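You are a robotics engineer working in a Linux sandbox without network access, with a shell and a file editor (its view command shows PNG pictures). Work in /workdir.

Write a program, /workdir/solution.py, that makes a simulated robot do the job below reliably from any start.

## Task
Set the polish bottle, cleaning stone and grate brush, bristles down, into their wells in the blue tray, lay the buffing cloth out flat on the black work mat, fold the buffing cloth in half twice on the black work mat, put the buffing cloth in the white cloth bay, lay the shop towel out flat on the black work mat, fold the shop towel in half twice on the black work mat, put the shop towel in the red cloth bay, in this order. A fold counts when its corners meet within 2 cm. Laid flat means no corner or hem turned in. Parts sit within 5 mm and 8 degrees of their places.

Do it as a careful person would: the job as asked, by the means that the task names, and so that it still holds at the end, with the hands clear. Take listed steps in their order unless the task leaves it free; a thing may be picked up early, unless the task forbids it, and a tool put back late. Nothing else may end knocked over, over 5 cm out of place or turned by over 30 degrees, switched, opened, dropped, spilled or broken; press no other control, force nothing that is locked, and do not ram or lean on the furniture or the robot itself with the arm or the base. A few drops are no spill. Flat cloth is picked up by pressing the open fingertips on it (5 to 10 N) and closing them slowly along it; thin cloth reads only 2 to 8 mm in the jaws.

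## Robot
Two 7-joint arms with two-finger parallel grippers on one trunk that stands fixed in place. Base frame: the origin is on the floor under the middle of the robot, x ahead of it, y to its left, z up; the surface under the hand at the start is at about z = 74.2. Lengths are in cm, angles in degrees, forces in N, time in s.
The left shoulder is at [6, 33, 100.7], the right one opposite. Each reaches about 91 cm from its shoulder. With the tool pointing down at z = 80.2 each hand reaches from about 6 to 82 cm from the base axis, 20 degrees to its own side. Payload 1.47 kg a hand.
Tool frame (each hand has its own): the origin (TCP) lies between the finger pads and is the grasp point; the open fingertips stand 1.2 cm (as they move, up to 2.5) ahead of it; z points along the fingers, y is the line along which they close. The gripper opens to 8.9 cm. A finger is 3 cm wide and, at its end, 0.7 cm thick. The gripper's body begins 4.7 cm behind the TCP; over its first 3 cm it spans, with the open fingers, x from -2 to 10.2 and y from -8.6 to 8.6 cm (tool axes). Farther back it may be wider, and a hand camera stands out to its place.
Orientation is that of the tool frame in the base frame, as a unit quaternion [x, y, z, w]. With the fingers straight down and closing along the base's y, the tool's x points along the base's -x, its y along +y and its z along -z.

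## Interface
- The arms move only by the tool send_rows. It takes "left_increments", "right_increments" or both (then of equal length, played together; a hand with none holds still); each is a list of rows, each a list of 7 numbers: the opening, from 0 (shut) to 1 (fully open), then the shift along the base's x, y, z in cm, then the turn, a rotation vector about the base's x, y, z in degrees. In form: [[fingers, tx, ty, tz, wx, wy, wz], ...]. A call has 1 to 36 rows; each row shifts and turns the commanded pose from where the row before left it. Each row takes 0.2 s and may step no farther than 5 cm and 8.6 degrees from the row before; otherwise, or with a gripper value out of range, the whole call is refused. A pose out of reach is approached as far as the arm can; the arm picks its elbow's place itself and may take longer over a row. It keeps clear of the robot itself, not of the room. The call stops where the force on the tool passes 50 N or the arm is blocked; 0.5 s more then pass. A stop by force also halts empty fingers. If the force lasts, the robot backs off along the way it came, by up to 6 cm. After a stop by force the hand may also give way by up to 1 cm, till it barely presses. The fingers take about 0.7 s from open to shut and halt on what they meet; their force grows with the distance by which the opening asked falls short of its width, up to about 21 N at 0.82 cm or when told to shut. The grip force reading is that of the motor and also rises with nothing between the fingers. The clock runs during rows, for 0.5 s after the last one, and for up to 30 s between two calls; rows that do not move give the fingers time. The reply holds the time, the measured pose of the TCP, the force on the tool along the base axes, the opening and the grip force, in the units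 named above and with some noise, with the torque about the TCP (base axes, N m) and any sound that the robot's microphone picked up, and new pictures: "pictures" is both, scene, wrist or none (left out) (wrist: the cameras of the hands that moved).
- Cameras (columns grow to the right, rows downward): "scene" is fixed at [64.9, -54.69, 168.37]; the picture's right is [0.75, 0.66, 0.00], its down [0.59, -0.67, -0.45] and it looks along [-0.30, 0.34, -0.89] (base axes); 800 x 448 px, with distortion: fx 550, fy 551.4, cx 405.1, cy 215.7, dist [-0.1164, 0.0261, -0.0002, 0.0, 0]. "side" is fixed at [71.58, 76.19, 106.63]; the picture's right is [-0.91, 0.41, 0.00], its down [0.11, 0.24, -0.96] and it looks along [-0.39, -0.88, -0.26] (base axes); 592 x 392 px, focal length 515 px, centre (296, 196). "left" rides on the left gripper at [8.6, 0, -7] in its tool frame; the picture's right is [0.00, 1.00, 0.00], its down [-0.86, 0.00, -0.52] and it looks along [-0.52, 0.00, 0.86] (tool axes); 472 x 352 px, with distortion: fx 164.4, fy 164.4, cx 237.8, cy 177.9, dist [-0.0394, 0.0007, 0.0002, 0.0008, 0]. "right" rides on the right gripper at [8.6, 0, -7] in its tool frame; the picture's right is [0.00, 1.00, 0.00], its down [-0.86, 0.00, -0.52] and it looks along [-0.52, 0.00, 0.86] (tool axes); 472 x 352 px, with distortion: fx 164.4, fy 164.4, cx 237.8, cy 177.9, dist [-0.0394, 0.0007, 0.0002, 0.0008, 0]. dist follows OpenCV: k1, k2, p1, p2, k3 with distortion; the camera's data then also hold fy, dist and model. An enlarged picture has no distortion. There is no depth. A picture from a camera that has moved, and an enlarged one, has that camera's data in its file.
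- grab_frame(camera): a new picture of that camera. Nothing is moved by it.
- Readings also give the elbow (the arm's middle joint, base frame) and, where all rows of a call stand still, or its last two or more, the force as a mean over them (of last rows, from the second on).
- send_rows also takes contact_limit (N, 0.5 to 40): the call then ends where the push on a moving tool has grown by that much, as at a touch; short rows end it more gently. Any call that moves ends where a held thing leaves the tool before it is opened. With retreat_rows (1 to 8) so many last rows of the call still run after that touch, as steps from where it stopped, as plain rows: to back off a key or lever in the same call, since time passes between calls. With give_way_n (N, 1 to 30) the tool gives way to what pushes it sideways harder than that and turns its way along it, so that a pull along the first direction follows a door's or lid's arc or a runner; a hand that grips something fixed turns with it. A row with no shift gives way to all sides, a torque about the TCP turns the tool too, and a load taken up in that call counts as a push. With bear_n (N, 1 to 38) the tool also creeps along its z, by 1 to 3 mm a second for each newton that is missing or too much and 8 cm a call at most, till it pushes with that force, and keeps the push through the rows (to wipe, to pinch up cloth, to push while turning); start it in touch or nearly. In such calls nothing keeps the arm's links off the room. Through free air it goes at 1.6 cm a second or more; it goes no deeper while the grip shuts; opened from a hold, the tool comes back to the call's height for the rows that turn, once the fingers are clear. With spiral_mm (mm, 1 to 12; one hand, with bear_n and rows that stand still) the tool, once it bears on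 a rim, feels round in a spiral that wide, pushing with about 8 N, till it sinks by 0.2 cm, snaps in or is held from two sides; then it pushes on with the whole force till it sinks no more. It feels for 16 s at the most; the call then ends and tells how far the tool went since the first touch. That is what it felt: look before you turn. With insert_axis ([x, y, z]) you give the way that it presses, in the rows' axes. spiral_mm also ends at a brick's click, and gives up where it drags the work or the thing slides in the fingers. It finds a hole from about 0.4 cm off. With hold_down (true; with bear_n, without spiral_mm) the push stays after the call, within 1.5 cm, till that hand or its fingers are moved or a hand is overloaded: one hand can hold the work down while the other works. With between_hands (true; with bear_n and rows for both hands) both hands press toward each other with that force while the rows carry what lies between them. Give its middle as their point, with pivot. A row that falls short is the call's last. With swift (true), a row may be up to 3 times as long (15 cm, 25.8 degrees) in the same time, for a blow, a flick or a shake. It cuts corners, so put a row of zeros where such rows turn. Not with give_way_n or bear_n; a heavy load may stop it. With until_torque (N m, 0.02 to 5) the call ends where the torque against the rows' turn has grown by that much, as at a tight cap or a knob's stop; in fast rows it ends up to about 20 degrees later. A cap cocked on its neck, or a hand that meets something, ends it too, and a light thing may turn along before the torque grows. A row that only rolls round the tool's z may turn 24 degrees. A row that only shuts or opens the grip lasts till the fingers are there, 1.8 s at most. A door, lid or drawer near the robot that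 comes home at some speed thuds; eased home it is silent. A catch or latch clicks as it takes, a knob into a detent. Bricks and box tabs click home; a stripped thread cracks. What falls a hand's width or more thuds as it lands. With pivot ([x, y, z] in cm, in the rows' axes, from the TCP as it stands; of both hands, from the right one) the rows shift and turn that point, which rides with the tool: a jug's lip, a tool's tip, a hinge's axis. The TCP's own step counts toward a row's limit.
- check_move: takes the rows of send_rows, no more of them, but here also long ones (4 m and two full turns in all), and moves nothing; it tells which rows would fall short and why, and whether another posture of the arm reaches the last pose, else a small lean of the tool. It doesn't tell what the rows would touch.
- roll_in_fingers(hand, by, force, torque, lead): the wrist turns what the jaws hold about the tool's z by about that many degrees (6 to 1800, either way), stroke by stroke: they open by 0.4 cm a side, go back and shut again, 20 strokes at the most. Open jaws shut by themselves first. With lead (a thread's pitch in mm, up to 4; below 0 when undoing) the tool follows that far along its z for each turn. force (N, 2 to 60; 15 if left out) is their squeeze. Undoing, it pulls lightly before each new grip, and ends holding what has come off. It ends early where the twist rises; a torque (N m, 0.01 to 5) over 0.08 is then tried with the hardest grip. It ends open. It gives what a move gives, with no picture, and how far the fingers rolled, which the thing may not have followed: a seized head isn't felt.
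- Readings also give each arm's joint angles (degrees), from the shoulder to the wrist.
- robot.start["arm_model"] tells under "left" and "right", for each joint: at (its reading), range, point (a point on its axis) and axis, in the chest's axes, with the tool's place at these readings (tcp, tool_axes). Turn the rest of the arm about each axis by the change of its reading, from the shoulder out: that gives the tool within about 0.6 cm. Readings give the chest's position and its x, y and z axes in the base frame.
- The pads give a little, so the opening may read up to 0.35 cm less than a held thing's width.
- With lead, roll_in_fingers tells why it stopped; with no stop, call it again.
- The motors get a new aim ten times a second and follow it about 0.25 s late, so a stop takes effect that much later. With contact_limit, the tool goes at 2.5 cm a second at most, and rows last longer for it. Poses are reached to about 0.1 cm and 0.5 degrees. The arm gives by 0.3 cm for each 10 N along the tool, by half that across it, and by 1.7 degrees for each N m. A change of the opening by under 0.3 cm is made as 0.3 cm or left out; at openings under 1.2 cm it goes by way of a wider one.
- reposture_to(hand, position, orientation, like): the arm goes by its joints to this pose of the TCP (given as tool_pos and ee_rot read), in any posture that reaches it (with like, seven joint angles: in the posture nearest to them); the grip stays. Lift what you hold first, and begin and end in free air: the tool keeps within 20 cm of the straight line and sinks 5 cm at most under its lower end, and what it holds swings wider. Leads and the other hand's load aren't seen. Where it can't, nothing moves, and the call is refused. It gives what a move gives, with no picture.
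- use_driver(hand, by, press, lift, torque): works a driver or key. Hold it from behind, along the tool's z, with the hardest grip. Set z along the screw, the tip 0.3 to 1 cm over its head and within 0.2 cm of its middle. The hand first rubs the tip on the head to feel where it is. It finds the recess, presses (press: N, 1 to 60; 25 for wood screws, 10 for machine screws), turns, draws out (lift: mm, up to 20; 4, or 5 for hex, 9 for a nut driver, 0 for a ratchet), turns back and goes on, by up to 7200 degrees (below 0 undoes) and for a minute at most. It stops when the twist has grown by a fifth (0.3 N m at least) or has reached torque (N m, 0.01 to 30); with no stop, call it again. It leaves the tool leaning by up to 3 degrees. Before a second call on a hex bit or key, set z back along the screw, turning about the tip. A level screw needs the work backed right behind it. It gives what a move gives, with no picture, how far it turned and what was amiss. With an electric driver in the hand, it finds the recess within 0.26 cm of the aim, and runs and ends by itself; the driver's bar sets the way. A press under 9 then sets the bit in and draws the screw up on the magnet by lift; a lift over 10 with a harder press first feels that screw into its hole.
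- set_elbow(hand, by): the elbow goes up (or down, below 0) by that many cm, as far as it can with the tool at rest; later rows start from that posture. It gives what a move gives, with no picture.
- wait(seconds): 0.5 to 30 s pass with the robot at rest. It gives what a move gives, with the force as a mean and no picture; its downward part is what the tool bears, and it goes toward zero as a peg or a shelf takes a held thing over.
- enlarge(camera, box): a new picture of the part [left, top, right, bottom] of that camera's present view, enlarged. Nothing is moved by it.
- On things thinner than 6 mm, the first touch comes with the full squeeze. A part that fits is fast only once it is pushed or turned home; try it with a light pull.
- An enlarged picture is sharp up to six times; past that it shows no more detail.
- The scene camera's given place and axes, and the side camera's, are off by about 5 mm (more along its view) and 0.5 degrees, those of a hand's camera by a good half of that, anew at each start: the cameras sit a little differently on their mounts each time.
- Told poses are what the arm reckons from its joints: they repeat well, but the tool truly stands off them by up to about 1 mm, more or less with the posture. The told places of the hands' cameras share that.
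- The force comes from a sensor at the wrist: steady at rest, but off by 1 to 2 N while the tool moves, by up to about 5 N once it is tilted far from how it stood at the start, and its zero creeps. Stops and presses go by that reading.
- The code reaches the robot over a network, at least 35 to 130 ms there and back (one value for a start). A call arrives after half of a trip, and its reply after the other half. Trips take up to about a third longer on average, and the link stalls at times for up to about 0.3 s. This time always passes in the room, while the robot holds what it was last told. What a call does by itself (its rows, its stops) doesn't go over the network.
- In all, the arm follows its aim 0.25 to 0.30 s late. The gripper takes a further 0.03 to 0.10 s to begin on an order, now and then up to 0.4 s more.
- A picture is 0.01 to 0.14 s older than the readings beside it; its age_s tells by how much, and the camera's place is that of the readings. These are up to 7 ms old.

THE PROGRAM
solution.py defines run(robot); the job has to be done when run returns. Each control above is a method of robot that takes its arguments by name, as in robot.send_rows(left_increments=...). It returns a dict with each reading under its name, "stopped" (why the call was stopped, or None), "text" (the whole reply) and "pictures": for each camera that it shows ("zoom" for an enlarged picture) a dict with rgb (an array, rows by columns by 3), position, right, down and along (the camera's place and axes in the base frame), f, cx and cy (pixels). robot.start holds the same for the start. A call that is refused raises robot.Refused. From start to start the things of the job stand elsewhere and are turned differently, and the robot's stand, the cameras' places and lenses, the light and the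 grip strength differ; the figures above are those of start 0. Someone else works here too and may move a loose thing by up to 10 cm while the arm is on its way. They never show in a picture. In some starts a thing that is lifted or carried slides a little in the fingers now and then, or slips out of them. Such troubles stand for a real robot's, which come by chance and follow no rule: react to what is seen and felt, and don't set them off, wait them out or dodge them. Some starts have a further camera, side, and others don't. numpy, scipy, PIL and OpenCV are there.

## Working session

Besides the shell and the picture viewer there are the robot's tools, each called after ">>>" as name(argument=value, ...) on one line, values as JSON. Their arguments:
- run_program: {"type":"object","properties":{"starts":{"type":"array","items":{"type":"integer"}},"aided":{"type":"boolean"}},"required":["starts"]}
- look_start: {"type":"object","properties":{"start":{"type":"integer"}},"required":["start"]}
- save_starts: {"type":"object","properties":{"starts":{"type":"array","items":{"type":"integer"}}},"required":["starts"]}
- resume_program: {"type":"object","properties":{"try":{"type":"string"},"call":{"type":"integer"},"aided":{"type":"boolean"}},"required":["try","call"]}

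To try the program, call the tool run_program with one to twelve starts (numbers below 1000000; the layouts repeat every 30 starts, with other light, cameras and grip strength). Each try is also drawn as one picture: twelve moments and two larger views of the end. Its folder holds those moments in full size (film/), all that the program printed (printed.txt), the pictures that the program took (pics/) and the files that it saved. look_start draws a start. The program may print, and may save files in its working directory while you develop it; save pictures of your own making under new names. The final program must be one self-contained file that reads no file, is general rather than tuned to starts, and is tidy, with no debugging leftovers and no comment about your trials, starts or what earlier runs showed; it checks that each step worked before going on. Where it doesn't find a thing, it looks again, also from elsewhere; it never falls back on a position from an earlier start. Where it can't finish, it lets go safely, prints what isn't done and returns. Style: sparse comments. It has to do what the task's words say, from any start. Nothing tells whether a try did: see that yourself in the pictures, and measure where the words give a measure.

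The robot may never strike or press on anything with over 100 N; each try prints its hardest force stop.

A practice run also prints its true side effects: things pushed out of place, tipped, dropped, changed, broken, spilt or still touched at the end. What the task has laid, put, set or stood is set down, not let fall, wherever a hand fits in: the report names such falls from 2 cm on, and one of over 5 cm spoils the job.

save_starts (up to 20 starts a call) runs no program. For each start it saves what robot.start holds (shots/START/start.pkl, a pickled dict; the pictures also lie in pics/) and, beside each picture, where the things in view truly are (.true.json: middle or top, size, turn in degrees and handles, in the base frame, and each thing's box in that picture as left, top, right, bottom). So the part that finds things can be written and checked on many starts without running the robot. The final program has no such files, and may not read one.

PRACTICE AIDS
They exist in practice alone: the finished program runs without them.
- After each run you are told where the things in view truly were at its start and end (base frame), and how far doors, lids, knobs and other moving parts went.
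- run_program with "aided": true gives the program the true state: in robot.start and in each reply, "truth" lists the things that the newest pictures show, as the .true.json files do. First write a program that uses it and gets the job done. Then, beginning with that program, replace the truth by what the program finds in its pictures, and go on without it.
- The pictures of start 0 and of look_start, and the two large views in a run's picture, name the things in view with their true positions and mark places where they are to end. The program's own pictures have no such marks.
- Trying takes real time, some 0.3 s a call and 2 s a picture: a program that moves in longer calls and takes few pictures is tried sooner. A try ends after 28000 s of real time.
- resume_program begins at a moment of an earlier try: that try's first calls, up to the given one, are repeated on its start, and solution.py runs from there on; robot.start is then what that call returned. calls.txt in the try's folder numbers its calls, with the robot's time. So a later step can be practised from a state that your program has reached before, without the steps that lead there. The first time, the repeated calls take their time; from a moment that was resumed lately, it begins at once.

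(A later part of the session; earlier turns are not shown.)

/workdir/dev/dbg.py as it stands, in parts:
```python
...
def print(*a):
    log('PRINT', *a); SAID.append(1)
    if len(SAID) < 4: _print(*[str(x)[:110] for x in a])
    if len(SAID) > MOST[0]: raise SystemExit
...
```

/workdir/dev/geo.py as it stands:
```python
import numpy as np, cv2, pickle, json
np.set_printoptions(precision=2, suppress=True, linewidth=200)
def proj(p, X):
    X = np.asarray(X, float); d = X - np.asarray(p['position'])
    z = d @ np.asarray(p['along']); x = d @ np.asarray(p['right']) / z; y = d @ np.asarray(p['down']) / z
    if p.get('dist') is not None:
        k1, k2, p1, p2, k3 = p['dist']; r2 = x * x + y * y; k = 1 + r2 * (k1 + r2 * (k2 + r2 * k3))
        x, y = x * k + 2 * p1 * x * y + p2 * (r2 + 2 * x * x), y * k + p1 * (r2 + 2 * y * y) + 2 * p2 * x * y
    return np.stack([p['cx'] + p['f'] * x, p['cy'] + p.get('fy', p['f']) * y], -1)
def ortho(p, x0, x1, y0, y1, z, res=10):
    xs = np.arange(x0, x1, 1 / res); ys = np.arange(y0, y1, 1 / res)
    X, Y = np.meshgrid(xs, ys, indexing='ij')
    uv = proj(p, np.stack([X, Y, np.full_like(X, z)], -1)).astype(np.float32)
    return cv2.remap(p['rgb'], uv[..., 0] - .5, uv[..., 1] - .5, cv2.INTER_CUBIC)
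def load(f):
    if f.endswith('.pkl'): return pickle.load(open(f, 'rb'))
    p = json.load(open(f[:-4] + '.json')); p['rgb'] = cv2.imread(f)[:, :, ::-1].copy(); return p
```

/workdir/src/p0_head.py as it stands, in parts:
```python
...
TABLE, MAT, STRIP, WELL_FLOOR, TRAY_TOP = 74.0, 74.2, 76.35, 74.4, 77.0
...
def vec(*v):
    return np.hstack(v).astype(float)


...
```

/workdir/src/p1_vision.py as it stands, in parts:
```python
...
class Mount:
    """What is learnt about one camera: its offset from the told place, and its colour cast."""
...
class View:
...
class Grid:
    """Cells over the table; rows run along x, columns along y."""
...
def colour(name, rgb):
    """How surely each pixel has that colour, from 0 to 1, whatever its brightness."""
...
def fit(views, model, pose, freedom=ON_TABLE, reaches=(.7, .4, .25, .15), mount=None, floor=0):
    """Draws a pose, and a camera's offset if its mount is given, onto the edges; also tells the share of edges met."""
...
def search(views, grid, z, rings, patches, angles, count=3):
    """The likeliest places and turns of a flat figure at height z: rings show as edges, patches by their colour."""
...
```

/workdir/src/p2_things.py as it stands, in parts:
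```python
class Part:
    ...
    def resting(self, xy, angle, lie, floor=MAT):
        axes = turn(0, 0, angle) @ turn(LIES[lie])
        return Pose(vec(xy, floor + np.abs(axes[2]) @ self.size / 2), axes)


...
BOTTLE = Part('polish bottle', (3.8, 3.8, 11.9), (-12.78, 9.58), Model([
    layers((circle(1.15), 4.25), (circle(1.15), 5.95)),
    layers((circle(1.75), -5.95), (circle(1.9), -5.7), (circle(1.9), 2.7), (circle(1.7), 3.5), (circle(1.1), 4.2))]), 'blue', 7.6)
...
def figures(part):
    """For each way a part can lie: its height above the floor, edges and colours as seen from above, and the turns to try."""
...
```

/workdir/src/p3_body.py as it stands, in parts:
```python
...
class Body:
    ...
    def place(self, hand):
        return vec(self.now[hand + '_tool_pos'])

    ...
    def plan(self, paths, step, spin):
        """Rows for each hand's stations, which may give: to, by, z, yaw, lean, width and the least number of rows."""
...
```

```bash
cd /workdir; cat dev/dbg.py; cat dev/mv.sh dev/ms.sh; cat dev/tb.py; ls runs | tail -15
```

```text
import pickle, time, traceback
np.set_printoptions(precision=2, suppress=True, linewidth=200)
_print = print
LOG = open('log.txt', 'w', buffering=1)
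TRUTH = {}
CALLS = [0]
def log(*a): _print(*a, file=LOG)
SAID = []
def print(*a):
    log('PRINT', *a); SAID.append(1)
    if len(SAID) < 4: _print(*[str(x)[:110] for x in a])
    if len(SAID) > MOST[0]: raise SystemExit
MOST = [6]
def short(x):
    if isinstance(x, Pose): return f'<{x.place} {bearing(x.axes[:, 0]):.0f}>'
    if isinstance(x, (list, tuple)): return '(' + ' '.join(short(v) for v in x[:5]) + ')'
    if isinstance(x, dict): return '{' + ' '.join(f'{k}:{short(v)}' for k, v in x.items()) + '}'
    if isinstance(x, float): return f'{x:.2f}'
    if isinstance(x, np.ndarray): return str(x).replace('\n', '') if x.size < 13 else f'arr{x.shape}'
    if isinstance(x, Sheet): return f'[area {x.area:.0f} corners {x.corners.round(1).tolist()} sides {x.sides} gaps {x.gaps}]'
    if isinstance(x, Grip): return f'[{x.edge} yaw {x.yaw:.0f}]'
    if callable(x): return ''
    if hasattr(x, 'name'): return x.name
    if isinstance(x, (View, Model, Grid, Mount)) or hasattr(x, 'robot'): return ''
    return str(x)
class Spy:
    def __init__(s, robot): s._r = robot; s.start = robot.start; s.Refused = robot.Refused; s.last = robot.start; s.note(robot.start)
    def note(s, r):
        if 'left_tool_pos' in r: s.last = r
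        for t in r.get('truth') or []: TRUTH[t['name']] = t
    def __getattr__(s, name):
        def f(**k):
            CALLS[0] += 1; r = getattr(s._r, name)(**k); s.note(r)
            if name in ('send_rows', 'set_elbow', 'reposture_to'):
                hs = [h for h in HANDS if h + '_increments' in k or k.get('hand') == h]
                odd = [l[:200] for l in r['text'].split('\n') if any(w in l for w in ('out of reach', 'leant', 'sound', 'heard', 'spiral', 'felt'))]
                log(f'   #{CALLS[0]} t{r["time_s"]}', name[:4], {a: b for a, b in k.items() if 'incr' not in a} or '', *[f'{h[0]} {vec(r[h + "_tool_pos"])} F{r[h + "_ft_force"]} op {r[h + "_opening"]} gf {r[h + "_gripper_force"]} ey {r[h + "_elbow"][1]:.0f} j7 {r[h + "_joint angles"][6]:.0f} J{np.round(r[h + "_joint angles"][:5]).astype(int).tolist()}' for h in hs], (r['stopped'] or '')[15:75], *odd)
            elif name == 'check_move': log(f'   #{CALLS[0]} check', r['text'][:200].replace('\n', ' '))
            elif name in ('grab_frame', 'enlarge'):
                p = list(r['pictures'].values())[0]; cam = k['camera']
                pickle.dump(dict(p, truth=r.get('truth'), hand=cam, offset=BENCH[0].mounts[cam].offset if cam in HANDS else None, white=BENCH[0].mounts[cam].white if cam in HANDS else None, pose={a: b for a, b in s.last.items() if a not in ('pictures', 'truth', 'arm_model')}), open(f'v{CALLS[0]:03d}.pkl', 'wb'))
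                log(f'   #{CALLS[0]} {"look" if name == "grab_frame" else "zoom"} {cam}')
                for t in r.get('truth') or []:
                    if 'own_corners' in t and t['name'] == WATCH[0]:
                        c = np.array(t['own_corners']); D = lambda *p: vec([np.linalg.norm(c[i] - c[j]) for i, j in p]).round(1)
                        line = f"      true {str(c.round(1).tolist()).replace(' ', '')} d {D((0, 1), (1, 2), (2, 3), (3, 0), (0, 2), (1, 3))} open {t['lies_open']} top {t['top_z']}"
                        if line != getattr(s, 'line', 0): log(line)
                        s.line = line
                    elif t['name'] == WATCH[0]: log('      true', t['centre'], 'yaw', t['yaw'], 'tilt', t['tilt'])
            return r
        return f
BENCH = [None]; WATCH = [None]
def traced(owner, name):
    g = getattr(owner, name) if owner else globals()[name]
    def f(*a, **k):
        if owner:
            BENCH[0] = a[0]
            for x in a[1:2]:
                if hasattr(x, 'name'): WATCH[0] = x.name
            log(name, short(a[1:]))
        out = g(*a, **k)
        if out is not None: log(' ->', name, short(out))
        return out
    setattr(owner, name, f) if owner else globals().__setitem__(name, f)
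def trace(owner, *names):
    for n in names:
        if owner is None or hasattr(owner, n): traced(owner, n)
trace(Bench, 'survey', 'calibrate_right', 'candidates', 'approach', 'locate', 'insert', 'is_seated', 'back_off', 'stow', 'rearrange', 'shift', 'refit_tray', 'free_spot', 'calibrate_left')
trace(None, 'fit')
trace(Folder, 'inspect', 'aim', 'pinch', 'tighten', 'fetch', 'spread', 'first_fold', 'second_fold', 'put_away', 'smooth', 'lay_out', 'pack', 'unfold', 'adjust', 'drop_cloth')
def state(b): log('STATE', CALLS[0], repr(dict(tray=(b.tray.place.tolist(), bearing(b.tray.axes[:, 0])), mat=(b.mat.place.tolist(), bearing(b.mat.axes[:, 0])), mounts={h: (m.offset.tolist(), m.white.tolist()) for h, m in b.mounts.items()})))
def restore(robot, S):
    b = Folder(Spy(robot)); BENCH[0] = b; b.seated = list(PARTS)
    b.tray, b.mat = (Pose(S[k][0], turn(0, 0, S[k][1])) for k in ('tray', 'mat'))
    for h, (o, w) in S['mounts'].items(): b.mounts[h].offset, b.mounts[h].white = vec(o), np.float32(w)
    b.last_seen = b.work_spot(); state(b); return b
def zoom(b, h, box=(100, 60, 372, 260)): b.robot.enlarge(camera=h, box=list(box))
CAMS = {}
def peek(b, X, rad=9, cam='side'):
    if cam not in CAMS: CAMS[cam] = b.robot.grab_frame(camera=cam)['pictures'][cam]
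    p = CAMS[cam]; H, W = p['rgb'].shape[:2]
    d = vec(X) - p['position']; z = d @ p['along']; u = p['cx'] + p['f'] * (d @ p['right']) / z; v = p['cy'] + p['f'] * (d @ p['down']) / z; w = p['f'] * rad / z
    b.robot.enlarge(camera=cam, box=[int(max(0, u - w)), int(max(0, v - w * .6)), int(min(W, u + w)), int(min(H, v + w * .6))])
def true(cloth): return np.array(TRUTH[cloth.name]['own_corners'])
def tr(b, tag='', h='right'): log('TAG', tag); b.robot.grab_frame(camera=h)
def pats(b, ways, layers, hover=2.5):
    touch = MAT + finger_reach(0) + .1 * layers - .05
    b.move({h: [dict(z=max(b.place(h)[2], 82), width=0), dict(to=vec(w[0][0][0], 82), yaw=w[0][1], lean=(0, 0))] for h, w in ways.items()})
    b.move({h: [s for pts, yaw in w for s in [dict(to=vec(pts[0], touch + hover), yaw=yaw, rows=2)] + [dict(to=vec(p, touch + (.35 if k < len(pts) - 1 else 0)), rows=4) for k, p in enumerate(pts)] + [dict(rows=2), dict(z=touch + hover, rows=2)]] + [dict(z=84)] for h, w in ways.items()}, may_empty=True)
def tag(b, cloth, what):
    c = true(cloth); t = TRUTH[cloth.name]; D = lambda *p: vec([np.linalg.norm(c[i] - c[j]) for i, j in p]).round(1)
    log('RESULT', cloth.tint, what, '#%d' % CALLS[0], 'open', t['lies_open'], 'top', t['top_z'], str(c.round(1).tolist()).replace(' ', ''), D((0, 1), (1, 2), (2, 3), (3, 0), (0, 2), (1, 3)))
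def rel(b, cloth, what, axis=None):
    tr(b); c = true(cloth); d = c[1:] - c[0]; P = np.linalg.norm(c[:, None] - c, axis=-1).max(); H = np.linalg.norm((c[:, None] - c)[..., :2], axis=-1).max()
    log('RESULT', cloth.tint, what, '#%d' % CALLS[0], 'hand', b.place('right').round(1), 'op', b.opening('right'), 'c0', c[0].round(1), 'rel', str(d.round(1).tolist()).replace(' ', ''), f'max {P:.1f} xy {H:.1f}')
def HOOK(b, what): pass
# usage: mv.sh "starts" 'python settings' -> dev build whose variants go by the order of the starts
cd /workdir; python3 - $1 > /tmp/V.py <<'G'
import sys, pickle
out = []
for i, n in enumerate(sys.argv[1:]):
    s = pickle.load(open(f'/workdir/shots/{n}/start.pkl', 'rb')); out.append((i, list(s['right_tool_pos']) + list(s['left_tool_pos'])))
print('POSES =', out)
G
echo "$2" >> /tmp/V.py; sh dev/mk.sh ${3:-dev/r8.py} /tmp/V.py
# usage: ms.sh "runs" body.py 'settings' -> solution.py that resumes with the state whose hands stand where the robot's do
cd /workdir; python3 dev/states.py $1 > /tmp/S.py
cat >> /tmp/S.py <<'F'
class Flat: pass
def run(robot):
    at = vec(robot.start['left_tool_pos'], robot.start['right_tool_pos']); S = min(STATES, key=lambda s: norm(vec(s['at']) - at))
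    b = restore(robot, S); log('RESTORED', S['stage'], norm(vec(S['at']) - at)); b.flat = Flat(); b.flat.corners = np.array(S['flat'] or [])
    b.cloth = CLOTHS[S['cloth']]; WATCH[0] = b.cloth.name; log('pack (' + b.cloth.name); log('RESULT variant', TUNE)
    if S['seen']: b.last_seen = np.mean(S['seen'], 0)
    try: body(b)
    except Exception: print(traceback.format_exc()[-100:]); log(traceback.format_exc())
F
echo "$3" > /tmp/T.py
sh dev/mk.sh dev/r8.py /tmp/S.py $2 /tmp/T.py
"""tb.py RUN tint stages: corner offsets from c0 as (hem, open edge) outward, in mm"""
import sys, re, glob, ast, numpy as np
run, tint, stages = sys.argv[1], sys.argv[2], sys.argv[3].split(',')
for d in sorted(sum((glob.glob(f'/workdir/runs/{r}_*') for r in run.split(',')), []), key=lambda d: (d[:17], int(d.split('start')[1]))):
    out, cur = [d.split('start')[1].rjust(2)], None
    for l in open(d + '/log.txt'):
        w = l.split()
        if l.startswith('RESULT variant') and 'v' in stages: out.append(','.join(str(v) for v in ast.literal_eval(l[15:]).values()))
        if l.startswith('pack ('): cur = 'yellow' if 'buffing' in l else 'green'
        if cur != tint: continue
        if l.startswith('PRINT') and 'P' in stages: out.append('!' + l.split(': ', 1)[-1][:28].strip() + '!')
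        if not l.startswith('RESULT'): continue
        if w[1] == 'hook' and w[2] in stages: out.append(f'{w[2][0].upper()}{w[5 if w[2] == "left" else 4]}')
        if w[1] == 'weave' and 'weave' in stages: out.append('w' + re.sub(r'\s+', ' ', l[15:].strip()).replace('score ', '').replace('guess-c', 'g').replace('err ', ''))
        if w[1] == tint and w[2] in stages:
            if w[2] == 'fold1': out.append(f'1:{w[4]}{w[5]}'); continue
            rel = np.array(ast.literal_eval(w[7])); inbay = w[2] in ('bay', 'square', 'over', 'end'); s = 1 if tint == 'green' else -1
            r = np.c_[s * rel[:, 1], s * rel[:, 0], rel[:, 2]] if inbay else np.c_[-rel[:, 0], rel[:, 1], rel[:, 2]]
            r = np.round(r * 10).astype(int)
            out.append(f'{w[2][:3]}({r[0,0]},{r[0,1]},{r[0,2]}|{r[1,0]},{r[1,1]},{r[1,2]}|{r[2,0]},{r[2,1]}){w[9]}')
    print(' '.join(out))
102_start7
102_start8
103_start18
104_start0
104_start12
104_start14
104_start17
104_start18
104_start2
104_start25
104_start3
104_start4
104_start6
104_start8
104_start9
```

```bash
cd /workdir; cat dev/r8.py; cat dev/mk.sh; cut -c1-220 runs/104_start6/log.txt | grep -v '^ -> fit' | sed -n 1,90p
```

```text
trace(Folder, 'crimp', 'true_up', 'square_up', 'withdraw', 'iron', 'scoop', 'settle', 'lift_packet')
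STAGE = ['']
J = lambda a: str(np.round(a, 1).tolist()).replace(' ', '')
def line4(cloth):
    c = true(cloth); D = np.linalg.norm(c[:, None] - c, axis=-1); H = np.linalg.norm((c[:, None] - c)[..., :2], axis=-1)
    return f'c0 {J(c[0])} rel {J(c[1:] - c[0])} max {D.max():.1f} xy {H.max():.1f}'
def SEEN(b, what, *a):
    c = true(b.cloth)[:, :2]
    if what == 'corners':
        ends, bottom, ways, gap, shift = a
        log('RESULT   corners', f'gap {gap:.1f} shift {J(shift)} err c0 {J(ways @ (bottom - c[0]))}', *[f'c{k + 1} {J(e - ways @ (c[k + 1] - bottom))}' for k, e in enumerate(ends)])
    else: log('RESULT  ', what, *[x if isinstance(x, str) else J(x) for x in a])
def HOOK(b, what, *a):
    if what == 'close': log('CLOSE2', b.cloth.tint, STAGE[0], a[0], CALLS[0], a[1].round(2).tolist(), a[2].round(3).tolist()); return
    if what in ('scooped', 'over'):
        tr(b); log('RESULT', b.cloth.tint, what, '#%d' % CALLS[0], line4(b.cloth))
        if what == 'over' and PEEK: peek(b, b.place('right') - 8 * UP, 16, 'scene')
        return
    if what == 'right': zoom(b, 'right', (170, 130, 302, 230))
    log('RESULT   hook', what, 'op', b.opening('right'), b.opening('left'), 'gf', b.now['right_gripper_force'])
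def STEP(b, what, s):
    cloth = b.cloth; STAGE[0] = what
    if s is None: tr(b)
    c = true(cloth); D = np.linalg.norm(c[:, None] - c, axis=-1)
    if what in ('fold2', 'bay', 'square'): line = line4(cloth)
    elif what == 'fold1': line = f'{J(c[2] - c[1])} {J(c[3] - c[0])} max {max(D[1, 2], D[0, 3]):.1f}'
    else: line = f"open {TRUTH[cloth.name]['lies_open']} top {TRUTH[cloth.name]['top_z']} {J(c)}"
    log('RESULT', cloth.tint, what, '#%d' % CALLS[0], line)
    if s: log('RESULT   seen', f'area {s.area:.0f} sides {s.sides.round(1)} gaps {s.gaps.round(1)} corners {J(s.corners)}'); state(b)
PEEK = False
def run(robot):
    b = Folder(Spy(robot)); BENCH[0] = b; MOST[0] = 7
    v = min(POSES, key=lambda p: norm(vec(p[1]) - vec(robot.start['right_tool_pos'], robot.start['left_tool_pos'])))[0]; TUNE.update(VARIANTS[v % len(VARIANTS)]); log('RESULT variant', VARIANTS[v % len(VARIANTS)]); CLOTHS[1].bite = TUNE['bite']
    try:
        views = b.survey()
        for part in PARTS: b.stow(part, views)
        b.park('right'); b.calibrate_left(); state(b)
        for cloth in CLOTHS: log('RESULT packed', b.pack(cloth))
        b.back_off()
    except Exception: print(traceback.format_exc()[-100:]); log(traceback.format_exc())
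cd /workdir; cat src/p[0-8]*.py dev/dbg.py "$@" > solution.py; python3 -m py_compile solution.py; rm -rf __pycache__
RESULT variant {'bear': 10, 'bite': 1.7}
survey ()
   #1 t1.6 send  l [ 42.    38.07 100.02] F[0.1, -0.4, -0.4] op 8.88 gf 0.1 ey 39 j7 -176 J[27, -26, -30, 133, -13] r [ 46.   -19.63 102.05] F[-0.1, -0.2, 0.2] op 8.88 gf 0.0 ey -42 j7 -145 J[85, -23, -58, 119, -20] 
   #2 t3.7 repo {'hand': 'right', 'position': [46.0, -19.63, 102.05], 'orientation': [0.0, 1.0, 0.0, 0.0], 'like': [18.482204834898752, -12.12979833114906, 0.0, 118.9, 0.0, 74.6, -144.7]} r [ 46.06 -19.61 101.98] F[0.1, 
   #3 look right
calibrate_right (<[ 40.4  -41.9   76.35] 0> ())
   #4 t6.9 send  r [ 42.31 -30.99  92.01] F[-0.1, 0.0, 0.2] op 8.88 gf 0.0 ey -33 j7 -86 J[5, -17, -1, 143, -1] 
   #5 look right
   #6 t9.7 send  r [ 43.41 -32.41  96.07] F[0.0, -0.3, 0.5] op 8.88 gf 0.1 ey -32 j7 -2 J[-8, -18, 8, 136, 3] 
   #7 look right
   #8 t12.3 send  r [ 42.47 -30.9   91.83] F[0.1, -0.3, -0.2] op 8.88 gf 0.1 ey -30 j7 73 J[-17, -18, 19, 142, 7] 
   #9 look right
 -> calibrate_right True
   #10 t18.0 send  r [ 47.04 -11.14 103.01] F[0.2, 0.0, -0.3] op 8.88 gf 0.0 ey -31 j7 -63 J[10, -3, 18, 110, 1] 
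   #11 look right
candidates (polish bottle ())
 -> candidates ((0.39 <[50.89 -1.62 80.15] -4> upright) (0.15 <[ 55.99 -24.3   76.1 ] -94> end) (0.13 <[ 46.7  -24.35  76.1 ] -94> end) (0.13 <[ 26.28 -24.44  76.1 ] -84> end) (0.13 <[ 53.26 -23.86  80.15] 21> upright))
candidates (cleaning stone ())
 -> candidates ((0.48 <[ 47.09 -19.33  76.3 ] 81> upright) (0.14 <[ 47.3  -16.69  77.75] -100> end) (0.14 <[ 46.69 -19.72  75.75] 81> side) (0.13 <[54.13  2.91 75.75] -0> side) (0.12 <[ 46.95 -18.82  77.75] -7> end))
candidates (grate brush ())
 -> candidates ((0.66 <[39.1  -3.95 76.1 ] 149> upright) (0.24 <[38.43 -3.86 76.1 ] 149> back) (0.21 <[41.03 -5.09 76.1 ] 149> upright) (0.19 <[44.9  -4.33 81.25] -109> end) (0.17 <[39.22 -3.72 75.65] -31> side))
 -> survey ()
stow (polish bottle ())
locate (polish bottle ())
candidates (polish bottle ())
 -> candidates ((0.39 <[50.89 -1.62 80.15] -4> upright) (0.15 <[ 55.99 -24.3   76.1 ] -94> end) (0.13 <[ 46.7  -24.35  76.1 ] -94> end) (0.13 <[ 26.28 -24.44  76.1 ] -84> end) (0.13 <[ 53.26 -23.86  80.15] 21> upright))
approach (polish bottle <[50.89 -1.62 80.15] -4> upright)
   #12 t27.7 send  r [50.93 -1.56 92.11] F[0.2, -0.5, 0.2] op 8.88 gf 0.0 ey -27 j7 39 J[20, 18, 16, 102, -6] 
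   #13 look right
      true [50.9, -1.6, 80.1] yaw -151.0 tilt 0
 -> approach (right <[50.88 -1.57 80.15] -4>)
 -> locate (right <[50.88 -1.57 80.15] -4> upright)
insert (polish bottle <[50.88 -1.57 80.15] -4>)
   #14 t28.7 send  r [50.86 -1.58 88.84] F[-0.3, -0.2, 0.0] op 6.04 gf 0.0 ey -26 j7 39 J[21, 20, 16, 105, -7] 
   #15 t32.2 send {'contact_limit': 6} r [50.89 -1.6  81.78] F[0.2, -0.1, -0.1] op 6.04 gf 0.0 ey -26 j7 42 J[20, 26, 17, 109, -10] 
   #16 t34.4 send  r [50.92 -1.57 81.77] F[0.6, 0.3, -0.3] op 3.79 gf 26.8 ey -26 j7 41 J[19, 26, 17, 109, -10] 
   #17 t35.6 send  r [50.9  -1.61 86.73] F[0.1, -0.2, -1.3] op 3.79 gf 26.6 ey -26 j7 40 J[18, 22, 18, 107, -8] 
   #18 t39.7 send  r [ 27.87 -24.58  86.82] F[-0.1, 0.1, 1.2] op 2.59 gf 27.4 ey -36 j7 15 J[14, -45, 8, 170, 8] 16 (right hand): the held thing left the tool; the commanded
PRINT polish bottle: stopped in row 16 (right hand): the held thing left the tool; the commanded pose is now the measured one
back_off ()
   #19 t40.7 send {'contact_limit': 3} r [ 27.92 -24.55  86.86] F[0.1, 0.1, 1.2] op 2.59 gf 27.5 ey -36 j7 15 J[14, -45, 8, 170, 8] 1 (right hand): the force on the tool changed by as much as 
   #20 t41.6 send {'contact_limit': 4} r [ 27.92 -24.53  86.86] F[-0.1, 0.1, 1.0] op 2.59 gf 28.1 ey -36 j7 15 J[14, -45, 8, 170, 8] 1 (right hand): the force on the tool changed by as much as 
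   #21 t42.5 send {'contact_limit': 6} r [ 27.96 -24.55  86.89] F[0.4, 0.5, 0.4] op 2.56 gf 28.0 ey -36 j7 14 J[14, -45, 8, 170, 8] 1 (right hand): the force on the tool changed by as much as 
   #22 t44.1 send  r [ 27.92 -24.56  86.85] F[0.1, -0.7, -0.1] op 3.76 gf 0.1 ey -36 j7 15 J[14, -44, 8, 170, 7] 
   #23 t45.1 send  r [ 27.92 -24.57  91.87] F[0.1, 0.0, 0.4] op 3.76 gf 0.0 ey -37 j7 15 J[13, -50, 7, 164, 6] 
   #24 t46.7 send  r [ 27.88 -24.56  95.98] F[-0.2, 0.0, 0.1] op 8.88 gf 0.1 ey -37 j7 15 J[13, -50, 7, 158, 6] 
refit_tray (polish bottle)
   #25 t49.6 send  r [ 44.55 -36.13  96.02] F[-0.4, -0.1, 0.4] op 8.88 gf 0.1 ey -37 j7 -87 J[26, -18, -28, 134, -9] 
   #26 look right
      true [22.0, -18.8, 76.0] yaw 131.0 tilt 92
   #27 t52.5 send  r [ 44.73 -31.11  94.06] F[0.2, -0.3, 0.4] op 8.88 gf 0.1 ey -35 j7 6 J[16, -14, -12, 136, -4] 
   #28 look right
      true [22.0, -18.8, 76.0] yaw 131.0 tilt 92
 -> refit_tray ( )
   #29 look right
      true [22.0, -18.8, 76.0] yaw 131.0 tilt 92
locate (polish bottle ())
candidates (polish bottle ())
 -> candidates ((0.18 <[ 21.15 -33.41  76.1 ] 38> end) (0.16 <[ 21.05 -31.38  76.1 ] -7> end) (0.12 <[ 37.98 -31.94  80.15] -5> upright) (0.11 <[ 56.38 -25.58  76.1 ] 103> end) (0.10 <[ 42.05 -31.69  80.15] 16> upright))
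approach (polish bottle <[ 21.15 -33.41  76.1 ] 38> end)
   #30 t56.4 send  r [ 21.11 -33.38  90.9 ] F[-0.2, -0.2, -0.1] op 8.88 gf 0.0 ey -38 j7 10 J[8, -79, -8, 175, -8] 
   #31 look right
      true [22.0, -18.8, 76.0] yaw 131.0 tilt 92
   #32 t57.6 send  r [ 21.09 -33.38  98.12] F[0.2, -0.2, 0.3] op 8.88 gf 0.1 ey -38 j7 10 J[10, -74, -7, 162, -6] 
   #33 look right
      true [22.0, -18.8, 76.0] yaw 131.0 tilt 92
candidates (polish bottle ())
 -> candidates ((0.13 <[ 28.68 -33.04  80.15] 1> upright) (0.10 <[ 34.48 -40.13  76.1 ] 77> end) (0.09 <[ 24.43 -49.15  76.1 ] -97> end) (0.07 <[ 33.51 -33.01  80.15] -36> upright) (0.07 <[ 34.85 -48.96  76.1 ] -85> end)
   #34 t62.2 send  r [ 47.04 -11.04 103.  ] F[-0.1, -0.2, 0.0] op 8.88 gf 0.1 ey -31 j7 -61 J[41, -2, -13, 109, -1] 
   #35 look right
      true [22.0, -18.8, 76.0] yaw 131.0 tilt 92
   #36 t66.4 send  r [ 47.06 -11.07 102.97] F[-0.3, -0.2, 0.3] op 8.88 gf 0.1 ey -31 j7 78 J[36, -2, -8, 109, 0] 
   #37 look right
      true [22.0, -18.8, 76.0] yaw 131.0 tilt 92
candidates (polish bottle ( ))
 -> candidates ((0.13 <[ 54.46 -39.48  80.15] 8> upright) (0.11 <[ 56.07 -24.3   76.1 ] -78> end) (0.09 <[ 43.58 -39.2   80.15] -8> upright) (0.09 <[ 21.09 -32.58  76.1 ] -2> end) (0.09 <[ 34.71 -28.09  80.15] 4> upright
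   #38 t70.2 send  r [ 56.73 -11.01 102.99] F[0.1, -0.2, -0.2] op 8.88 gf 0.2 ey -27 j7 21 J[35, 15, -13, 88, 4] 
   #39 look right
      true [22.0, -18.8, 76.0] yaw 131.0 tilt 92
candidates (polish bottle ())
 -> candidates ((0.14 <[ 50.48 -26.22  80.15] 10> upright) (0.13 <[ 59.27 -41.61  80.15] -9> upright) (0.12 <[ 57.04 -24.56  76.1 ] -63> end) (0.11 <[ 48.94 -24.78  76.1 ] -104> end) (0.10 <[ 47.01 -26.09  80.15] 20> upr
   #40 t73.5 send  r [ 46.89 -33.16  96.02] F[0.1, -0.6, 0.2] op 8.88 gf 0.1 ey -35 j7 4 J[23, -12, -22, 130, -5] 
   #41 look right
      true [22.0, -18.8, 76.0] yaw 131.0 tilt 92
   #42 t76.6 send  r [ 46.98 -33.16  95.99] F[0.2, -0.5, 0.1] op 8.88 gf 0.1 ey -36 j7 -85 J[31, -13, -29, 130, -7] 
   #43 look right
      true [22.0, -18.8, 76.0] yaw 131.0 tilt 92
candidates (polish bottle ( ))
 -> candidates ((0.14 <[ 21.05 -31.93  76.1 ] 1> end) (0.12 <[ 21.   -33.94  76.1 ] 29> end) (0.08 <[ 27.15 -25.21  76.1 ] 93> end) (0.07 <[ 34.74 -29.58  80.15] -3> upright) (0.05 <[ 53.73 -32.68  80.15] -3> upright))
   #44 t80.5 send  r [ 47.11   2.97 103.  ] F[0.5, -0.6, -0.1] op 8.88 gf 0.1 ey -24 j7 -50 J[51, 14, -12, 89, 3] 
```

```bash
cd /workdir; cat dev/pk.py; python3 dev/pk.py 3 520 runs/104_start6/v026.pkl runs/104_start6/v029.pkl runs/104_start6/v035.pkl runs/104_start6/v037.pkl runs/104_start6/v041.pkl runs/104_start6/v043.pkl
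```

```text
import sys; sys.path.insert(0,'/workdir/dev')
from geo import *
# usage: pk.py cols width files...
cols, w = int(sys.argv[1]), int(sys.argv[2]); ims = []
for f in sys.argv[3:]:
    im = load(f)['rgb'][:, :, ::-1]; im = cv2.resize(im, (w, int(im.shape[0] * w / im.shape[1])), interpolation=cv2.INTER_CUBIC if w > im.shape[1] else cv2.INTER_AREA)
    cv2.putText(im, '/'.join(f.split('/')[-2:])[4:-4], (4, 14), 0, .5, (0, 255, 255), 1); ims.append(im)
h = max(i.shape[0] for i in ims); ims = [np.vstack([i, np.zeros((h - i.shape[0], w, 3), np.uint8)]) for i in ims]
ims += [np.zeros((h, w, 3), np.uint8)] * (-len(ims) % cols)
cv2.imwrite('/workdir/view/m.png', np.vstack([np.hstack(ims[i:i + cols]) for i in range(0, len(ims), cols)]))
```

View /workdir/view/m.png

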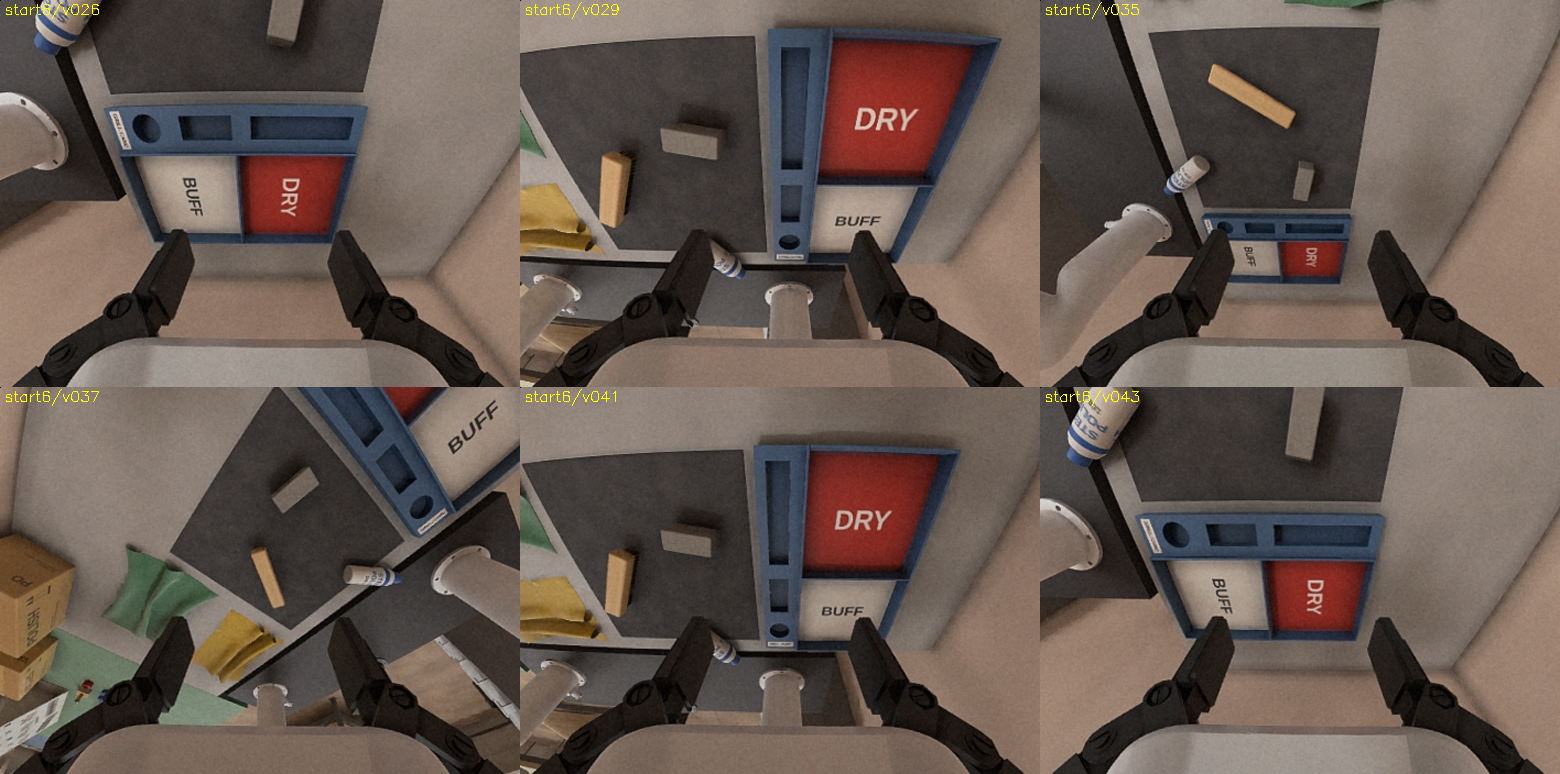

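```bash
cd /workdir; cat dev/geo.py | head -40; grep -n STATE runs/104_start6/log.txt | head -2; cat > /tmp/t.py <<'E'
import sys, pickle, glob
src=''.join(open(f).read() for f in sorted(glob.glob('/workdir/src/p[0-5]*.py')))
exec(src)
def load(f, m=None):
    p=pickle.load(open(f,'rb')); m=Mount(); m.offset=p['offset']; m.white=p['white']
    return View(p,m,p['pose'][p['hand']+'_opening']), p
vs=[load(f'/workdir/runs/104_start6/v{n:03d}.pkl')[0] for n in (35,37)]
mat=vec(40.6,-11.1)
grid=Grid(mat-(26,46),mat+(36,34),.25)
z,rings,patches,angles=figures(BOTTLE)['end']
print(search(vs,grid,MAT+z,rings,patches,angles,8))
g=Grid((10,-32),(36,-6),.05)
ims=[v.plan(g,MAT+z)[0] for v in vs]
out=np.hstack([np.vstack([np.clip(i,0,255), np.dstack([colour('blue',i)*255,colour('white',i)*255,0*i[...,0]])]) for i in ims])
cv2.imwrite('/workdir/view/m.png',out[...,::-1])
for a in (131,-49,-139,41):
    print(a,[ (p.place.round(1),round(m,2)) for p,m in [fit(vs,BOTTLE.model,BOTTLE.resting((22,-18.8),a,'end'))]])
E
python3 /tmp/t.py
```

```text
import numpy as np, cv2, pickle, json
np.set_printoptions(precision=2, suppress=True, linewidth=200)
def proj(p, X):
    X = np.asarray(X, float); d = X - np.asarray(p['position'])
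    z = d @ np.asarray(p['along']); x = d @ np.asarray(p['right']) / z; y = d @ np.asarray(p['down']) / z
    if p.get('dist') is not None:
        k1, k2, p1, p2, k3 = p['dist']; r2 = x * x + y * y; k = 1 + r2 * (k1 + r2 * (k2 + r2 * k3))
        x, y = x * k + 2 * p1 * x * y + p2 * (r2 + 2 * x * x), y * k + p1 * (r2 + 2 * y * y) + 2 * p2 * x * y
    return np.stack([p['cx'] + p['f'] * x, p['cy'] + p.get('fy', p['f']) * y], -1)
def ortho(p, x0, x1, y0, y1, z, res=10):
    xs = np.arange(x0, x1, 1 / res); ys = np.arange(y0, y1, 1 / res)
    X, Y = np.meshgrid(xs, ys, indexing='ij')
    uv = proj(p, np.stack([X, Y, np.full_like(X, z)], -1)).astype(np.float32)
    return cv2.remap(p['rgb'], uv[..., 0] - .5, uv[..., 1] - .5, cv2.INTER_CUBIC)
def load(f):
    if f.endswith('.pkl'): return pickle.load(open(f, 'rb'))
    p = json.load(open(f[:-4] + '.json')); p['rgb'] = cv2.imread(f)[:, :, ::-1].copy(); return p
[(array([ 56.1, -24.1]), np.float64(270.0), 0.28363590537525324), (array([ 20.85, -32.6 ]), np.float64(0.0), 0.28282995931920996), (array([ 31.85, -40.35]), np.float64(90.0), 0.2759084012270294), (array([ 29.35, -40.35]), np.float64(97.5), 0.24587648363948936), (array([ 39.85, -47.85]), np.float64(262.5), 0.24129142823643188), (array([ 31.85, -47.6 ]), np.float64(270.0), 0.2386416874885587), (array([ 35.85, -47.85]), np.float64(270.0), 0.23614020233087468), (array([ 26.35, -24.1 ]), np.float64(277.5), 0.23497426967221738)]
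131 [(array([ 22. , -18.7,  76.1]), 0.44)]
-49 [(array([ 22.2, -18.8,  76.1]), 0.4)]
-139 [(array([ 22. , -18.7,  76.1]), 0.75)]
41 [(array([ 22.2, -18.6,  76.1]), 0.44)][ WARN:0@1.687] global loadsave.cpp:1063 imwrite_ Unsupported depth image for selected encoder is fallbacked to CV_8U.
```

View /workdir/view/m.png

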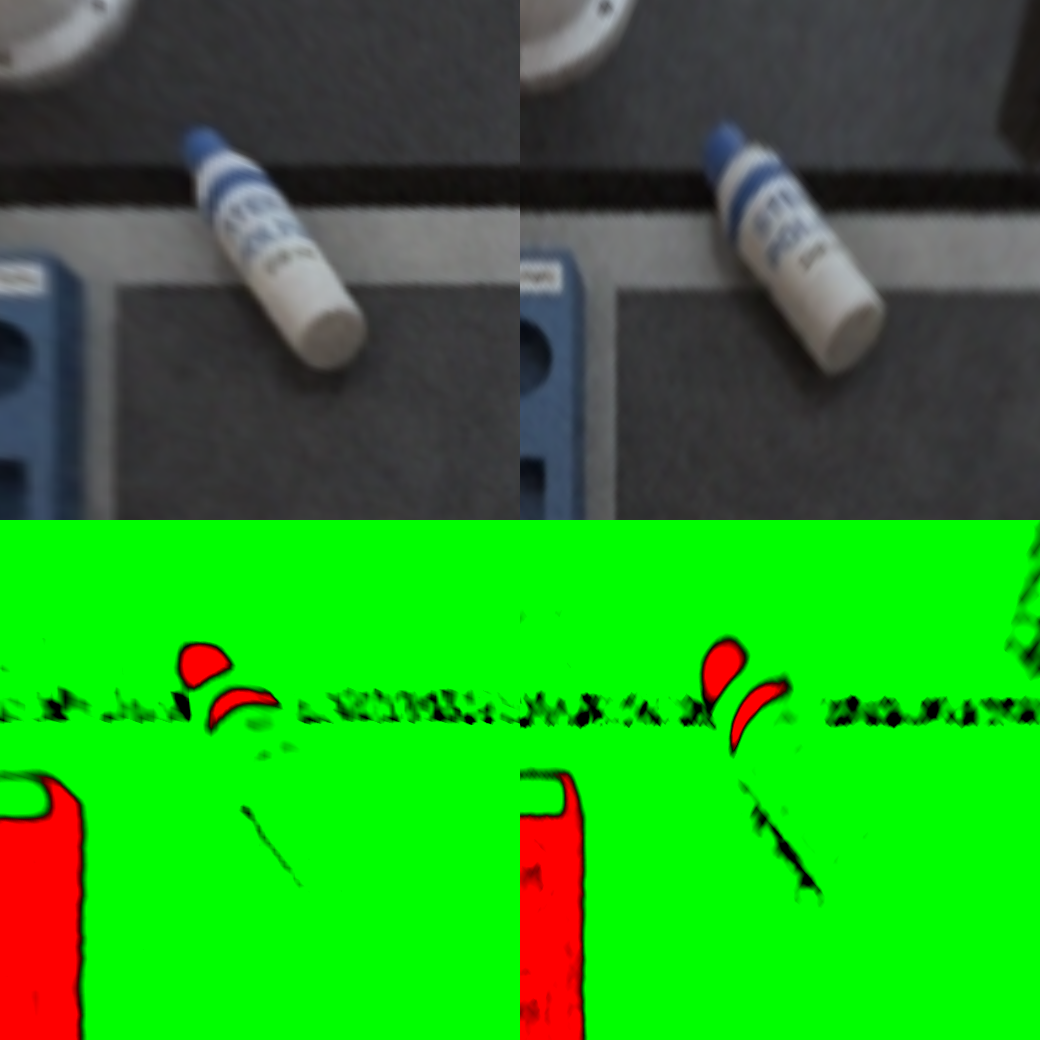

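```bash
cd /workdir; awk '/^pack \(shop/{f=1} f' runs/104_start18/log.txt | grep -v '^ -> fit\|^STATE' | cut -c1-260 | sed -n 1,70p
```

```text
pack (shop towel)
inspect ()
calibrate_left ()
   #199 t345.8 send  l [ 56.02  34.82 102.04] F[-0.4, -0.1, 0.0] op 0.0 gf 22.8 ey 34 j7 89 J[-9, 5, 8, 103, -1] 
   #200 look left
      true [[59.8,49.4,74.1],[57.8,23.4,74.2],[79.8,25.5,74.1],[78.1,51.2,74.1]] d [26.1 22.1 25.8 18.4 31.2 34.4] open 0.6 top 77.6
 -> inspect [area 436 corners [[58.2, 23.0], [79.5, 24.6], [78.0, 51.3], [60.0, 49.7]] sides [21.37 26.76 18.03 26.69] gaps [0.63 0.32 0.25 0.24]]
fetch ([area 436 corners [[58.2, 23.0], [79.5, 24.6], [78.0, 51.3], [60.0, 49.7]] sides [21.37 26.76 18.03 26.69] gaps [0.63 0.32 0.25 0.24]])
calibrate_left ()
   #201 t347.4 send  l [59.37 25.29 85.99] F[-0.3, 0.0, 0.3] op 0.0 gf 23.2 ey 32 j7 101 J[-1, 20, 10, 109, -5] 
   #202 t348.8 send  l [59.25 25.29 76.73] F[-0.4, 0.0, -0.2] op 0.0 gf 22.7 ey 32 j7 102 J[0, 30, 8, 112, -6] 
   #203 t356.6 send {'bear_n': 3} l [43.06 21.21 76.59] F[0.4, 0.6, 3.8] op 0.0 gf 22.2 ey 31 j7 110 J[6, 9, 11, 146, -4] 
   #204 t357.8 send  l [42.9  21.18 79.84] F[-0.5, 0.3, -0.2] op 0.0 gf 22.9 ey 31 j7 108 J[5, 3, 12, 146, -1] 
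inspect ()
calibrate_left ()
   #205 t360.0 send  l [ 56.01  34.17 102.04] F[-0.5, -0.3, 0.0] op 0.0 gf 23.2 ey 33 j7 89 J[-3, 4, 2, 103, 0] 
   #206 look left
      true [[55.9,43.2,74.1],[41.8,19.4,74.3],[69.6,16.0,74.1],[73.0,43.2,74.1]] d [27.7 28.  27.4 17.1 30.5 39.2] open 0.87 top 75.8
calibrate_left ()
   #207 t361.1 send  l [ 56.    31.3  104.97] F[-0.5, 0.0, 0.1] op 0.0 gf 22.1 ey 33 j7 92 J[-1, 4, 3, 98, 0] 
   #208 look left
 -> inspect [area 636 corners [[41.9, 19.6], [69.3, 16.3], [73.0, 43.1], [51.6, 45.1]] sides [27.66 27.06 21.55 27.29] gaps [0.4  0.27 0.22 0.21]]
fetch ([area 636 corners [[41.9, 19.6], [69.3, 16.3], [73.0, 43.1], [51.6, 45.1]] sides [27.66 27.06 21.55 27.29] gaps [0.4  0.27 0.22 0.21]])
calibrate_left ()
   #209 t363.1 send  l [43.42 21.07 85.96] F[-0.5, 0.0, 0.1] op 0.0 gf 23.0 ey 32 j7 107 J[6, -5, 12, 142, 1] 
   #210 t364.5 send  l [43.51 21.09 76.7 ] F[-0.4, -0.1, 0.1] op 0.0 gf 22.3 ey 31 j7 110 J[6, 9, 11, 145, -4] 
   #211 t369.7 send {'bear_n': 3} l [33.48 21.08 76.59] F[0.3, 0.2, 3.0] op 0.0 gf 23.3 ey 31 j7 111 J[10, -5, 14, 164, 4] 
   #212 t371.0 send  l [33.42 21.05 79.88] F[-0.6, 0.1, -0.3] op 0.0 gf 22.5 ey 32 j7 109 J[11, -13, 14, 163, 7] 
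inspect ()
calibrate_left ()
   #213 t373.6 send  l [ 52.68  31.33 102.01] F[-0.7, 0.1, -0.3] op 0.0 gf 22.6 ey 33 j7 92 J[1, -2, 1, 110, 0] 
   #214 look left
      true [[48.3,41.5,74.1],[31.8,19.5,74.3],[59.8,15.8,74.1],[64.7,40.7,74.1]] d [27.5 28.2 25.4 16.4 28.2 39.1] open 0.86 top 75.9
calibrate_left ()
   #215 t374.8 send  l [ 48.46  29.98 104.95] F[-0.5, 0.3, 0.0] op 0.0 gf 22.1 ey 33 j7 94 J[2, -10, 2, 114, 0] 
   #216 look left
 -> inspect [area 630 corners [[31.7, 19.7], [59.8, 14.6], [64.7, 40.6], [43.8, 44.2]] sides [28.55 26.51 21.15 27.39] gaps [0.49 0.39 0.21 0.18]]
fetch ([area 630 corners [[31.7, 19.7], [59.8, 14.6], [64.7, 40.6], [43.8, 44.2]] sides [28.55 26.51 21.15 27.39] gaps [0.49 0.39 0.21 0.18]])
calibrate_left ()
   #217 t376.7 send  l [58.1  17.14 86.07] F[0.0, 0.2, 0.3] op 0.0 gf 22.2 ey 30 j7 110 J[10, 21, 8, 108, -4] 
   #218 t378.1 send  l [58.05 17.18 76.7 ] F[-1.7, 1.1, 3.0] op 0.0 gf 22.2 ey 29 j7 110 J[11, 31, 7, 111, -5] 
   #219 t380.3 send {'bear_n': 3} l [55.35 17.19 76.73] F[0.8, 0.3, 2.7] op 0.0 gf 23.1 ey 29 j7 111 J[11, 27, 7, 118, -5] 
   #220 t381.5 send  l [55.2  17.17 79.84] F[-0.7, -0.1, -0.3] op 0.0 gf 22.6 ey 29 j7 111 J[11, 23, 7, 118, -4] 
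inspect ()
calibrate_left ()
   #221 t384.4 send  l [ 47.23  30.03 101.93] F[-0.4, -0.1, 0.0] op 0.0 gf 22.6 ey 33 j7 94 J[4, -12, 0, 121, 0] 
   #222 look left
      true [[48.2,41.6,74.1],[31.8,19.7,74.3],[57.2,16.6,74.2],[64.7,40.4,74.1]] d [27.4 25.6 25.  16.5 26.6 38.9] open 0.84 top 75.9
 -> inspect [area 615 corners [[31.7, 19.7], [57.1, 14.6], [64.9, 40.2], [43.9, 44.4]] sides [25.86 26.74 21.39 27.55] gaps [0.51 0.52 0.42 0.23]]
spread ([area 615 corners [[31.7, 19.7], [57.1, 14.6], [64.9, 40.2], [43.9, 44.4]] sides [25.86 26.74 21.39 27.55] gaps [0.51 0.52 0.42 0.23]])
aim ([area 615 corners [[31.7, 19.7], [57.1, 14.6], [64.9, 40.2], [43.9, 44.4]] sides [25.86 26.74 21.39 27.55] gaps [0.51 0.52 0.42 0.23]] )
   #223 t389.2 send  l [62.99 39.01 85.89] F[-0.7, 0.1, -0.3] op 0.0 gf 23.0 ey 34 j7 66 J[-3, 26, -3, 100, 2] r [56.31 16.68 86.02] F[-0.2, 0.5, -0.3] op 0.0 gf 23.0 ey -15 j7 -24 J[38, 61, 18, 43, -16] 
   #224 t390.3 repo {'hand': 'right', 'position': [56.31, 16.68, 86.02], 'orientation': [0.8, 0.6, 0.001, 0.001], 'like': [44.63900526598159, 57.6990412001736, 0.0, 43.4, 0.0, 77.6, -23.6]} r [56.33 16.64 85.97] F[0.3, 0.0, -0.4] op 0.0 gf 22.8 ey -13 j7 -28 J
   #225 look right
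   #226 look left
 -> aim {right:[[57.18 16.34] yaw -108] left:[[64.26 38.72] yaw 252]}
pinch ({right:[[57.18 16.34] yaw -108] left:[[64.26 38.72] yaw 252]})
   #227 t392.5 send  l [63.39 38.99 77.34] F[-0.5, 0.0, -0.1] op 4.58 gf 0.0 ey 34 j7 65 J[-3, 35, -3, 101, 2] r [56.27 16.77 77.47] F[-0.1, 0.0, 0.3] op 4.55 gf 0.1 ey -13 j7 -28 J[43, 65, 2, 48, -1] 
   #228 t394.4 send  l [63.37 39.02 76.75] F[-0.8, -0.1, 0.0] op 4.58 gf 0.1 ey 34 j7 65 J[-3, 36, -3, 101, 2] r [56.25 16.52 76.71] F[0.2, 0.6, 0.2] op 4.55 gf 0.0 ey -13 j7 -27 J[43, 65, 2, 48, -1] 
   #229 t397.6 send {'bear_n': 6} l [61.73 39.51 76.61] F[0.3, -0.5, 4.9] op 0.56 gf 0.3 ey 35 j7 65 J[-3, 34, -4, 104, 2] r [54.71 17.13 76.82] F[1.6, -0.9, 7.0] op 0.77 gf 4.7 ey -13 j7 -27 J[44, 63, 3, 53, -1] 
   #230 t398.6 send  l [61.66 39.53 76.61] F[-0.1, -0.7, 2.9] op 0.56 gf 0.1 ey 35 j7 65 J[-3, 34, -4, 104, 2] r [54.6  17.16 76.79] F[1.4, 0.0, 4.7] op 0.77 gf 4.2 ey -13 j7 -27 J[44, 63, 3, 53, -1] 
   #231 t404.2 send  l [61.61 39.56 76.6 ] F[-0.5, -0.3, 2.8] op 0.24 gf 27.3 ey 34 j7 65 J[-3, 34, -4, 104, 1] r [54.59 17.16 76.79] F[1.2, 0.1, 4.4] op 0.77 gf 4.0 ey -13 j7 -27 J[44, 63, 3, 53, -1] 
   #232 t405.6 send  r [54.57 17.18 76.81] F[0.2, -0.1, 1.7] op 1.12 gf 0.0 ey -13 j7 -27 J[44, 63, 3, 53, -1] 
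   #233 t411.2 send  r [54.52 17.21 76.87] F[-0.6, 1.4, 1.8] op 0.28 gf 6.7 ey -13 j7 -27 J[44, 62, 3, 53, -1] 
   #234 t412.5 send  r [54.63 17.14 76.77] F[0.4, 0.3, 0.6] op 0.59 gf 0.2 ey -13 j7 -27 J[43, 63, 3, 53, -1] 
   #235 t413.5 send  r [54.56 17.23 76.87] F[-1.3, 2.3, 1.9] op 0.21 gf 27.8 ey -13 j7 -27 J[43, 63, 4, 53, -1] 
   #236 t414.6 send  l [60.56 39.92 79.41] F[-0.5, -0.1, -0.1] op 0.24 gf 27.8 ey 34 j7 65 J[-3, 30, -4, 106, 1] r [53.47 17.33 79.42] F[0.3, 0.4, 0.4] op 0.21 gf 27.1 ey -13 j7 -26 J[44, 58, 4, 57, -1] 
tighten (3)
   #237 t417.1 send {'contact_limit': 2} l [60.88 40.62 79.34] F[-1.2, -1.8, -0.3] op 0.24 gf 28.3 ey 35 j7 64 J[-4, 30, -4, 105, 1] r [53.17 16.57 79.47] F[0.8, 2.0, -0.1] op 0.21 gf 27.2 ey -14 j7 -27 J[44, 56, 4, 61, -1] 9 (left hand): the force on the tool
   #238 t418.1 send  l [60.86 40.59 79.36] F[-1.2, -1.6, -0.3] op 0.24 gf 27.8 ey 35 j7 64 J[-4, 30, -4, 105, 1] r [53.18 16.56 79.47] F[0.2, 2.0, 0.0] op 0.21 gf 27.7 ey -14 j7 -27 J[44, 56, 4, 62, -1] 
```

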